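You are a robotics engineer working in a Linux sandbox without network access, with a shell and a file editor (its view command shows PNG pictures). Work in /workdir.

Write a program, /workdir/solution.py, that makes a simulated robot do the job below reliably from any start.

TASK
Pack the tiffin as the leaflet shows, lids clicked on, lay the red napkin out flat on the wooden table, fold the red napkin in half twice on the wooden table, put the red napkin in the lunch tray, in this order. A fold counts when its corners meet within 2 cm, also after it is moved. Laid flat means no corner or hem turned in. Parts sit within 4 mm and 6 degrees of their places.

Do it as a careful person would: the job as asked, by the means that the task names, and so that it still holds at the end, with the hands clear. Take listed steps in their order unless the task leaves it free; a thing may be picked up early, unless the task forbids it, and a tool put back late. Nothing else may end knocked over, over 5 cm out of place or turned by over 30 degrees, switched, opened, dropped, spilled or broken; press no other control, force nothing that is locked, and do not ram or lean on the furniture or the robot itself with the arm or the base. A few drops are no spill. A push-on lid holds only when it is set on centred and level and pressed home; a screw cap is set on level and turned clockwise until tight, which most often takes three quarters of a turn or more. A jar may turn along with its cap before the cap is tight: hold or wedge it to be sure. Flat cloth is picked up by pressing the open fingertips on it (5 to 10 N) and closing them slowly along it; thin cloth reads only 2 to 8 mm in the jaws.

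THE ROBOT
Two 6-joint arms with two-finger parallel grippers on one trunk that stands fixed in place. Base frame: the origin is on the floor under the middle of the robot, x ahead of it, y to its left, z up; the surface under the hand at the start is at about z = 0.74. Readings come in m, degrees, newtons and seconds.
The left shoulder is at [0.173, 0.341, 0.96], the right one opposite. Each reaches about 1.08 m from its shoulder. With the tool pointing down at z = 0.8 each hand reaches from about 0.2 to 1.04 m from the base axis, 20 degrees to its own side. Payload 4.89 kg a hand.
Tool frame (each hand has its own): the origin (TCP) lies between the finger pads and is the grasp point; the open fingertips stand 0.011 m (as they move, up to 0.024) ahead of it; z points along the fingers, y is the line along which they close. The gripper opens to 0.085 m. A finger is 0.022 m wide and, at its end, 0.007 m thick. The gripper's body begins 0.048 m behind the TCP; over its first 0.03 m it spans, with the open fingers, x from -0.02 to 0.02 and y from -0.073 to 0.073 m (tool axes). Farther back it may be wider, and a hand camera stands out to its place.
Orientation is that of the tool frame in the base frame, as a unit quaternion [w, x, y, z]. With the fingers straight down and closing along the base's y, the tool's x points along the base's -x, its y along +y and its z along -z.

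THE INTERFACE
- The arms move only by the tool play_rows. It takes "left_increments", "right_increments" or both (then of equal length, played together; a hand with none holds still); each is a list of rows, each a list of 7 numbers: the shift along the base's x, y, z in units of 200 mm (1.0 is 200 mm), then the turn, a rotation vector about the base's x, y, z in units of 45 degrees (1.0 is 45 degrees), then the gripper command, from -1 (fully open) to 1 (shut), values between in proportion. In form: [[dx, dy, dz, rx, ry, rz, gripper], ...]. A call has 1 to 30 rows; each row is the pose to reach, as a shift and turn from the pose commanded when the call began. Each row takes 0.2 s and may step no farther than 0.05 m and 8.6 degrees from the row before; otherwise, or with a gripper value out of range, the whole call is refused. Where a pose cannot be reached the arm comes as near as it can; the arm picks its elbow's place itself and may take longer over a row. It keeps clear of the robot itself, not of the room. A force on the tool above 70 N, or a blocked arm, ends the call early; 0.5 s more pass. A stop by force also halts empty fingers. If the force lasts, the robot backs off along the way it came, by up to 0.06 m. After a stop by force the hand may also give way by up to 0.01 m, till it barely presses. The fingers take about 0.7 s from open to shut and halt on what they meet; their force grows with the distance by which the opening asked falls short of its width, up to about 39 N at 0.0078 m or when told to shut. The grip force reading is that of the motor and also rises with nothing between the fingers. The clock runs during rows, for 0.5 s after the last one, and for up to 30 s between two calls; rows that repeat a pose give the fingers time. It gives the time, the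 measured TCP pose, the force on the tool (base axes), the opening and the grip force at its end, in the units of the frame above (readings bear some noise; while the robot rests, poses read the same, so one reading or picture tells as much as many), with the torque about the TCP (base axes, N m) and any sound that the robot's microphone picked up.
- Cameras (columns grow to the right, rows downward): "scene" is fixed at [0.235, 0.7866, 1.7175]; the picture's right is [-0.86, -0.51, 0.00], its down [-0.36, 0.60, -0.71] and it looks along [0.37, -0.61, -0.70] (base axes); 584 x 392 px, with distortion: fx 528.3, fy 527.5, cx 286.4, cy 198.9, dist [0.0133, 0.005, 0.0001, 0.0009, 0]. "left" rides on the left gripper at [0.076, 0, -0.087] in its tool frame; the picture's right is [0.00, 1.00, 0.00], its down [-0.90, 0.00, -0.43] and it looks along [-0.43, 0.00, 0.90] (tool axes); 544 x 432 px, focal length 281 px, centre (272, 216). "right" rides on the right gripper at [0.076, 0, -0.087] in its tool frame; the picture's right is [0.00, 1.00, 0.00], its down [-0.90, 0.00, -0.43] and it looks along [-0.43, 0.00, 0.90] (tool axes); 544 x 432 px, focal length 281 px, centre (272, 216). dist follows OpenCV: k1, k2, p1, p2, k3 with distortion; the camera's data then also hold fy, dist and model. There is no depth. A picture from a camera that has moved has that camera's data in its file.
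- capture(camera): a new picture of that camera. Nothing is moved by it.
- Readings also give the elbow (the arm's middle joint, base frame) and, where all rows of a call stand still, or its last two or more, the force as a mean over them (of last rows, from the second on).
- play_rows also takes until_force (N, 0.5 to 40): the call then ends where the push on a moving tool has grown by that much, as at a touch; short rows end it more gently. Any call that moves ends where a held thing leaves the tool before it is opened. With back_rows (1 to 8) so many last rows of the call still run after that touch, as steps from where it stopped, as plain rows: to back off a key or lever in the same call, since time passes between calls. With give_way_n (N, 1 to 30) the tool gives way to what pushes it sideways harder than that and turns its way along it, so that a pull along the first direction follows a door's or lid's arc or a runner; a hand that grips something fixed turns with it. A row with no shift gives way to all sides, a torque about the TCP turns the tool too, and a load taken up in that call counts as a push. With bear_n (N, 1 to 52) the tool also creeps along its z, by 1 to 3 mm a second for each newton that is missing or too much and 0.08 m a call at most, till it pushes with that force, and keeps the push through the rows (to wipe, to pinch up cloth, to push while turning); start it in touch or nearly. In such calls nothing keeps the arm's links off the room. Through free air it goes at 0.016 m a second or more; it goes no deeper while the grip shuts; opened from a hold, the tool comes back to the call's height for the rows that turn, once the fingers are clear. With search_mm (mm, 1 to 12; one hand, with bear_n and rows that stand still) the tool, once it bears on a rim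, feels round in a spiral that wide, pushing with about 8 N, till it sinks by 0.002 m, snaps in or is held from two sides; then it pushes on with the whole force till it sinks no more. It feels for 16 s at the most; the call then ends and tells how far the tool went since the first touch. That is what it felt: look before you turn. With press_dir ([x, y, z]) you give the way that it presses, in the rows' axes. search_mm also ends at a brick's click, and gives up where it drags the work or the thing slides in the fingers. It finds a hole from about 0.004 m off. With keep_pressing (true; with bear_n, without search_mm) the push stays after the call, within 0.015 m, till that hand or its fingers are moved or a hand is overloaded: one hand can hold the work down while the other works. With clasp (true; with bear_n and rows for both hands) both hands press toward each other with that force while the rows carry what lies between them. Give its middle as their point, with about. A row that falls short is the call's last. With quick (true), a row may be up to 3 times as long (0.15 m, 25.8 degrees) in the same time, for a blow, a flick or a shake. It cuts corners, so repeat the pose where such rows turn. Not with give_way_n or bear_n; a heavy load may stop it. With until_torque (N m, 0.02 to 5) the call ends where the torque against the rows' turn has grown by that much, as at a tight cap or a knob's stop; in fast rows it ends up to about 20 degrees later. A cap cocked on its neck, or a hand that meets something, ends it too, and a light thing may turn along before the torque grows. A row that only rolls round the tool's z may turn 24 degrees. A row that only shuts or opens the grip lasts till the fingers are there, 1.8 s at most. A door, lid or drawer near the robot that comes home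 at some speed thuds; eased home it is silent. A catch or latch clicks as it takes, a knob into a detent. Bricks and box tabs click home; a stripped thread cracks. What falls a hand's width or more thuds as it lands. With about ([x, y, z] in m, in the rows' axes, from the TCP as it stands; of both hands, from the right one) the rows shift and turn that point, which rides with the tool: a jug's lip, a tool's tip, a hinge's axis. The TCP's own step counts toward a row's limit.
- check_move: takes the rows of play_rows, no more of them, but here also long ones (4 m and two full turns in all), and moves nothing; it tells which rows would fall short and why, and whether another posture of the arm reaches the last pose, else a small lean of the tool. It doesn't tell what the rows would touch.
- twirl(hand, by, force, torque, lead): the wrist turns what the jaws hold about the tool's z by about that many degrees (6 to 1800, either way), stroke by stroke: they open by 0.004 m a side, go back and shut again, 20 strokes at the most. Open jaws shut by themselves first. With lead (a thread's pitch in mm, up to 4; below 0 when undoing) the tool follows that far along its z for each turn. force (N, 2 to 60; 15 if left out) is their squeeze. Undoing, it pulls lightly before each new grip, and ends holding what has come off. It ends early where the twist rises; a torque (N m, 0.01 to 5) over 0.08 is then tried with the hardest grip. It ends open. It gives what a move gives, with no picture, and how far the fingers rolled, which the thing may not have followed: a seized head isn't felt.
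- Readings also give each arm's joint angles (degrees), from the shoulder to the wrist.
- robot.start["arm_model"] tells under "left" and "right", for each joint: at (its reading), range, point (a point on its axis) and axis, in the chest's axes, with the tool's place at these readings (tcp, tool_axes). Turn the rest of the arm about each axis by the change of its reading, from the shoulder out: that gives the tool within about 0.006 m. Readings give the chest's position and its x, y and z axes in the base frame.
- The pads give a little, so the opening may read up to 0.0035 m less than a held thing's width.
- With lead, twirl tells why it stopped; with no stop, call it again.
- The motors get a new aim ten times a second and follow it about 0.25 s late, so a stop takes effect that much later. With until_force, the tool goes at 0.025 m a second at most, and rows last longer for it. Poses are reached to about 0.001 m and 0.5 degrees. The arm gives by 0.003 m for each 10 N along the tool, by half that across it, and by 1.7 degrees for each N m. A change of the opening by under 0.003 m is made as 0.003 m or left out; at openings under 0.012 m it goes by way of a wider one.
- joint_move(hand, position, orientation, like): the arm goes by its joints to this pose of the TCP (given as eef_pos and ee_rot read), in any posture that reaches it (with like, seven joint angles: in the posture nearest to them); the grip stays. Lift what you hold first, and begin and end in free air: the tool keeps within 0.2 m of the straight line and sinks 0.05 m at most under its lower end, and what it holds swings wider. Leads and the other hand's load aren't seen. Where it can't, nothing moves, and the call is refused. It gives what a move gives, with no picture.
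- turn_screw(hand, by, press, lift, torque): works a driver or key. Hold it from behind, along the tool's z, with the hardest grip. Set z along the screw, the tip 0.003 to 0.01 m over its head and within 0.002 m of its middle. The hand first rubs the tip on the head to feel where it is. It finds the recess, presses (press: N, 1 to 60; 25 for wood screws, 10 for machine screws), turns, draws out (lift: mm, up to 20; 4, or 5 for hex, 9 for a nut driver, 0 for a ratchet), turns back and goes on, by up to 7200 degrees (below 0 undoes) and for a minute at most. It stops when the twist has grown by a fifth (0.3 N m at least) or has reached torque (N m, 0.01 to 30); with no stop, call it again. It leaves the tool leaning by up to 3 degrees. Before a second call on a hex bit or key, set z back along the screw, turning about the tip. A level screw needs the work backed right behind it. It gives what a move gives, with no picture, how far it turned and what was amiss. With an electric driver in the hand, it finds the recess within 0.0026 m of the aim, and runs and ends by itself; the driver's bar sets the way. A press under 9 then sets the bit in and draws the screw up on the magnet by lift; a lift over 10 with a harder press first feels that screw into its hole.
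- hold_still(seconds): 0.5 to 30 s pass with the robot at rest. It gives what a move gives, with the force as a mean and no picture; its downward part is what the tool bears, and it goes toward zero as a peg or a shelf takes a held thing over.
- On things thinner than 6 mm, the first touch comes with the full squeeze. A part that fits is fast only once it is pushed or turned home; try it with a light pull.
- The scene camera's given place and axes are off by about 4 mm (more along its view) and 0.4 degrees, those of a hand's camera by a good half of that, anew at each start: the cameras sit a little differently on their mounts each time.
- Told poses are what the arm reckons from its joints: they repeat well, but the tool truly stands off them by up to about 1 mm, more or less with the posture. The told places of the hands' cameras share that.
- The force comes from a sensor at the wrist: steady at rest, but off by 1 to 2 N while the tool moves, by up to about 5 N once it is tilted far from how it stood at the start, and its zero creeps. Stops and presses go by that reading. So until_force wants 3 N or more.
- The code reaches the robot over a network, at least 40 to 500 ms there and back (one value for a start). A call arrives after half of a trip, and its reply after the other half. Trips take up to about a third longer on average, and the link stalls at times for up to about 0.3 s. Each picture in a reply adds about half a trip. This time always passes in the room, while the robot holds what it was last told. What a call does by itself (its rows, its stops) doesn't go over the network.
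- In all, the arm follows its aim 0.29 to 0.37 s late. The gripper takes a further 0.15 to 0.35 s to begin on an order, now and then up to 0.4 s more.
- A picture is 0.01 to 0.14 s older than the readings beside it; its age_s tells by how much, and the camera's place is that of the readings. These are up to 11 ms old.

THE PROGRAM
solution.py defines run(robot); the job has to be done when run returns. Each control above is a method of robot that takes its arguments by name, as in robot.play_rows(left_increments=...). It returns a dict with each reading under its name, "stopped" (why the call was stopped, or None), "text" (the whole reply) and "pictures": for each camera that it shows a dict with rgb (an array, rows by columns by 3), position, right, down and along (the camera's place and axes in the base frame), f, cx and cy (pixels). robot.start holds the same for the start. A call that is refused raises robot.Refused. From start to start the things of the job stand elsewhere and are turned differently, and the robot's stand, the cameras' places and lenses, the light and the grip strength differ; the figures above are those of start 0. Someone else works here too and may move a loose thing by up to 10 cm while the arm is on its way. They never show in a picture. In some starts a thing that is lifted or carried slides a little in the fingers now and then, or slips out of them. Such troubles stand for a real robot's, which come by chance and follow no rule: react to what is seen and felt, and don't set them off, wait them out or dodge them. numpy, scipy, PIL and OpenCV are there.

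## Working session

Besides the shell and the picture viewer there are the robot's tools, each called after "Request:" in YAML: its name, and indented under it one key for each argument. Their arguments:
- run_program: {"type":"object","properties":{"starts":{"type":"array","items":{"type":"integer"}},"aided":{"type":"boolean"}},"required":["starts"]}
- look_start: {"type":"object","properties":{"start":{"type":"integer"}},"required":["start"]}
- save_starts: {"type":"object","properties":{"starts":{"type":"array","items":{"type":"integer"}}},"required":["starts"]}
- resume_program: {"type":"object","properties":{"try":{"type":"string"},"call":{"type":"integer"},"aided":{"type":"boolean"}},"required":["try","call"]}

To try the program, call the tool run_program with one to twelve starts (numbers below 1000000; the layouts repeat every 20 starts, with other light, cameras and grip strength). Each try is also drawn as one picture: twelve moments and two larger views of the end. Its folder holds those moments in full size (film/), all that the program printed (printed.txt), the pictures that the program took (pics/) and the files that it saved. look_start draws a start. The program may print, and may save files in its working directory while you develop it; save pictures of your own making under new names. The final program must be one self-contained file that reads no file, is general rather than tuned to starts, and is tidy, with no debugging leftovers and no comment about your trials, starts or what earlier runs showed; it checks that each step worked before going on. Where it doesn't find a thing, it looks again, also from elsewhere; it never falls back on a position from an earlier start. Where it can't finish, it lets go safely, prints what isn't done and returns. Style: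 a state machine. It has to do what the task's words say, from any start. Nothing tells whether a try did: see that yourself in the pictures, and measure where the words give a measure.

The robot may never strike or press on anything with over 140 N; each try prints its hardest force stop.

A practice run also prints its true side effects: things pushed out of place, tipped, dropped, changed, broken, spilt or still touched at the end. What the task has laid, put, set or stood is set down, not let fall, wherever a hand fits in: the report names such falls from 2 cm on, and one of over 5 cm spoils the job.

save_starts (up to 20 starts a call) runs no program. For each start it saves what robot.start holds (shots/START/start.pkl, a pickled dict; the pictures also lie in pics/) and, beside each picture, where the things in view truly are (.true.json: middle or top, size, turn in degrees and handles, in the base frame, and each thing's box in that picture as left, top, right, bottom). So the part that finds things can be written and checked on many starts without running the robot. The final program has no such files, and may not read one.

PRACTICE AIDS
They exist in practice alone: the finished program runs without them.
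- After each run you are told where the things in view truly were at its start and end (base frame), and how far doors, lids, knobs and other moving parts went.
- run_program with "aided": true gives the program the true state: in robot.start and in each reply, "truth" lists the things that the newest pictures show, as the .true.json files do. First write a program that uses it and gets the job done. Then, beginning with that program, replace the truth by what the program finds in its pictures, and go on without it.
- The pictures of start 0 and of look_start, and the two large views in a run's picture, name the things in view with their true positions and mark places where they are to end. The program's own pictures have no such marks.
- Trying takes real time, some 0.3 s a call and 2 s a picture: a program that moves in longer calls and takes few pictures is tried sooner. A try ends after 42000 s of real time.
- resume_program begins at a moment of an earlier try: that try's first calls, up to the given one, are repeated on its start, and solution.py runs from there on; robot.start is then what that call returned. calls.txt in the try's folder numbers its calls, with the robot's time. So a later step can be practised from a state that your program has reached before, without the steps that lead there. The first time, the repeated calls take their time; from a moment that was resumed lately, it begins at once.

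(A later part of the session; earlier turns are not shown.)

View /workdir/dev/check113.png

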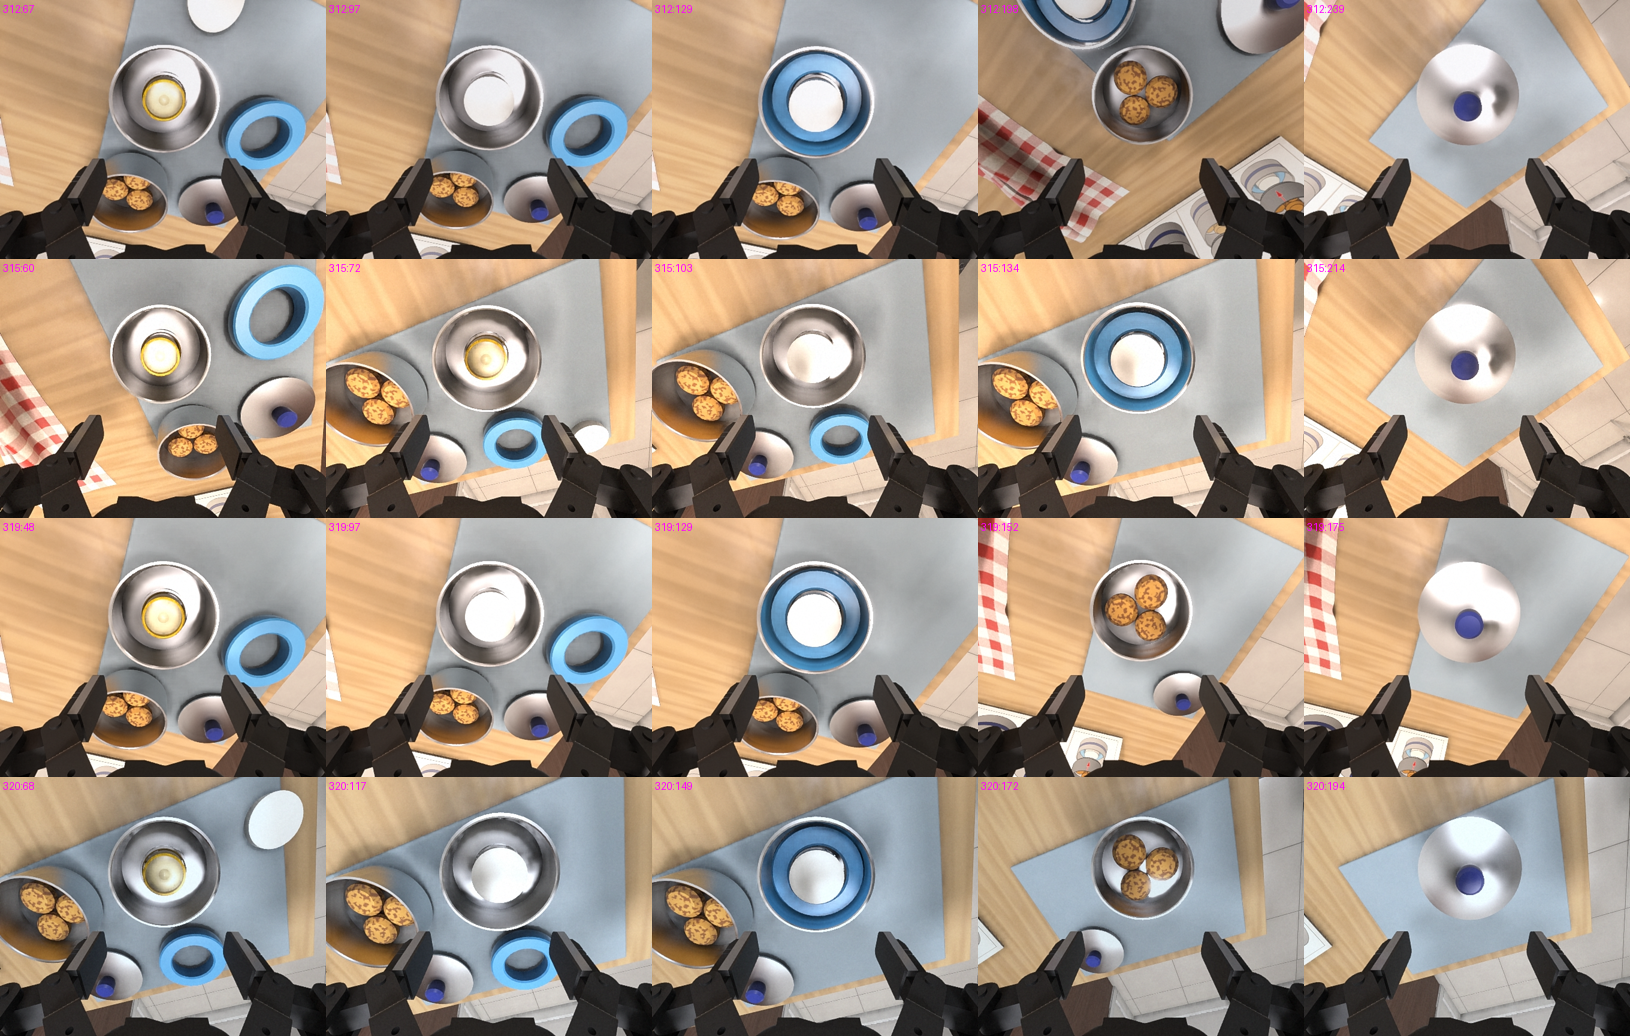

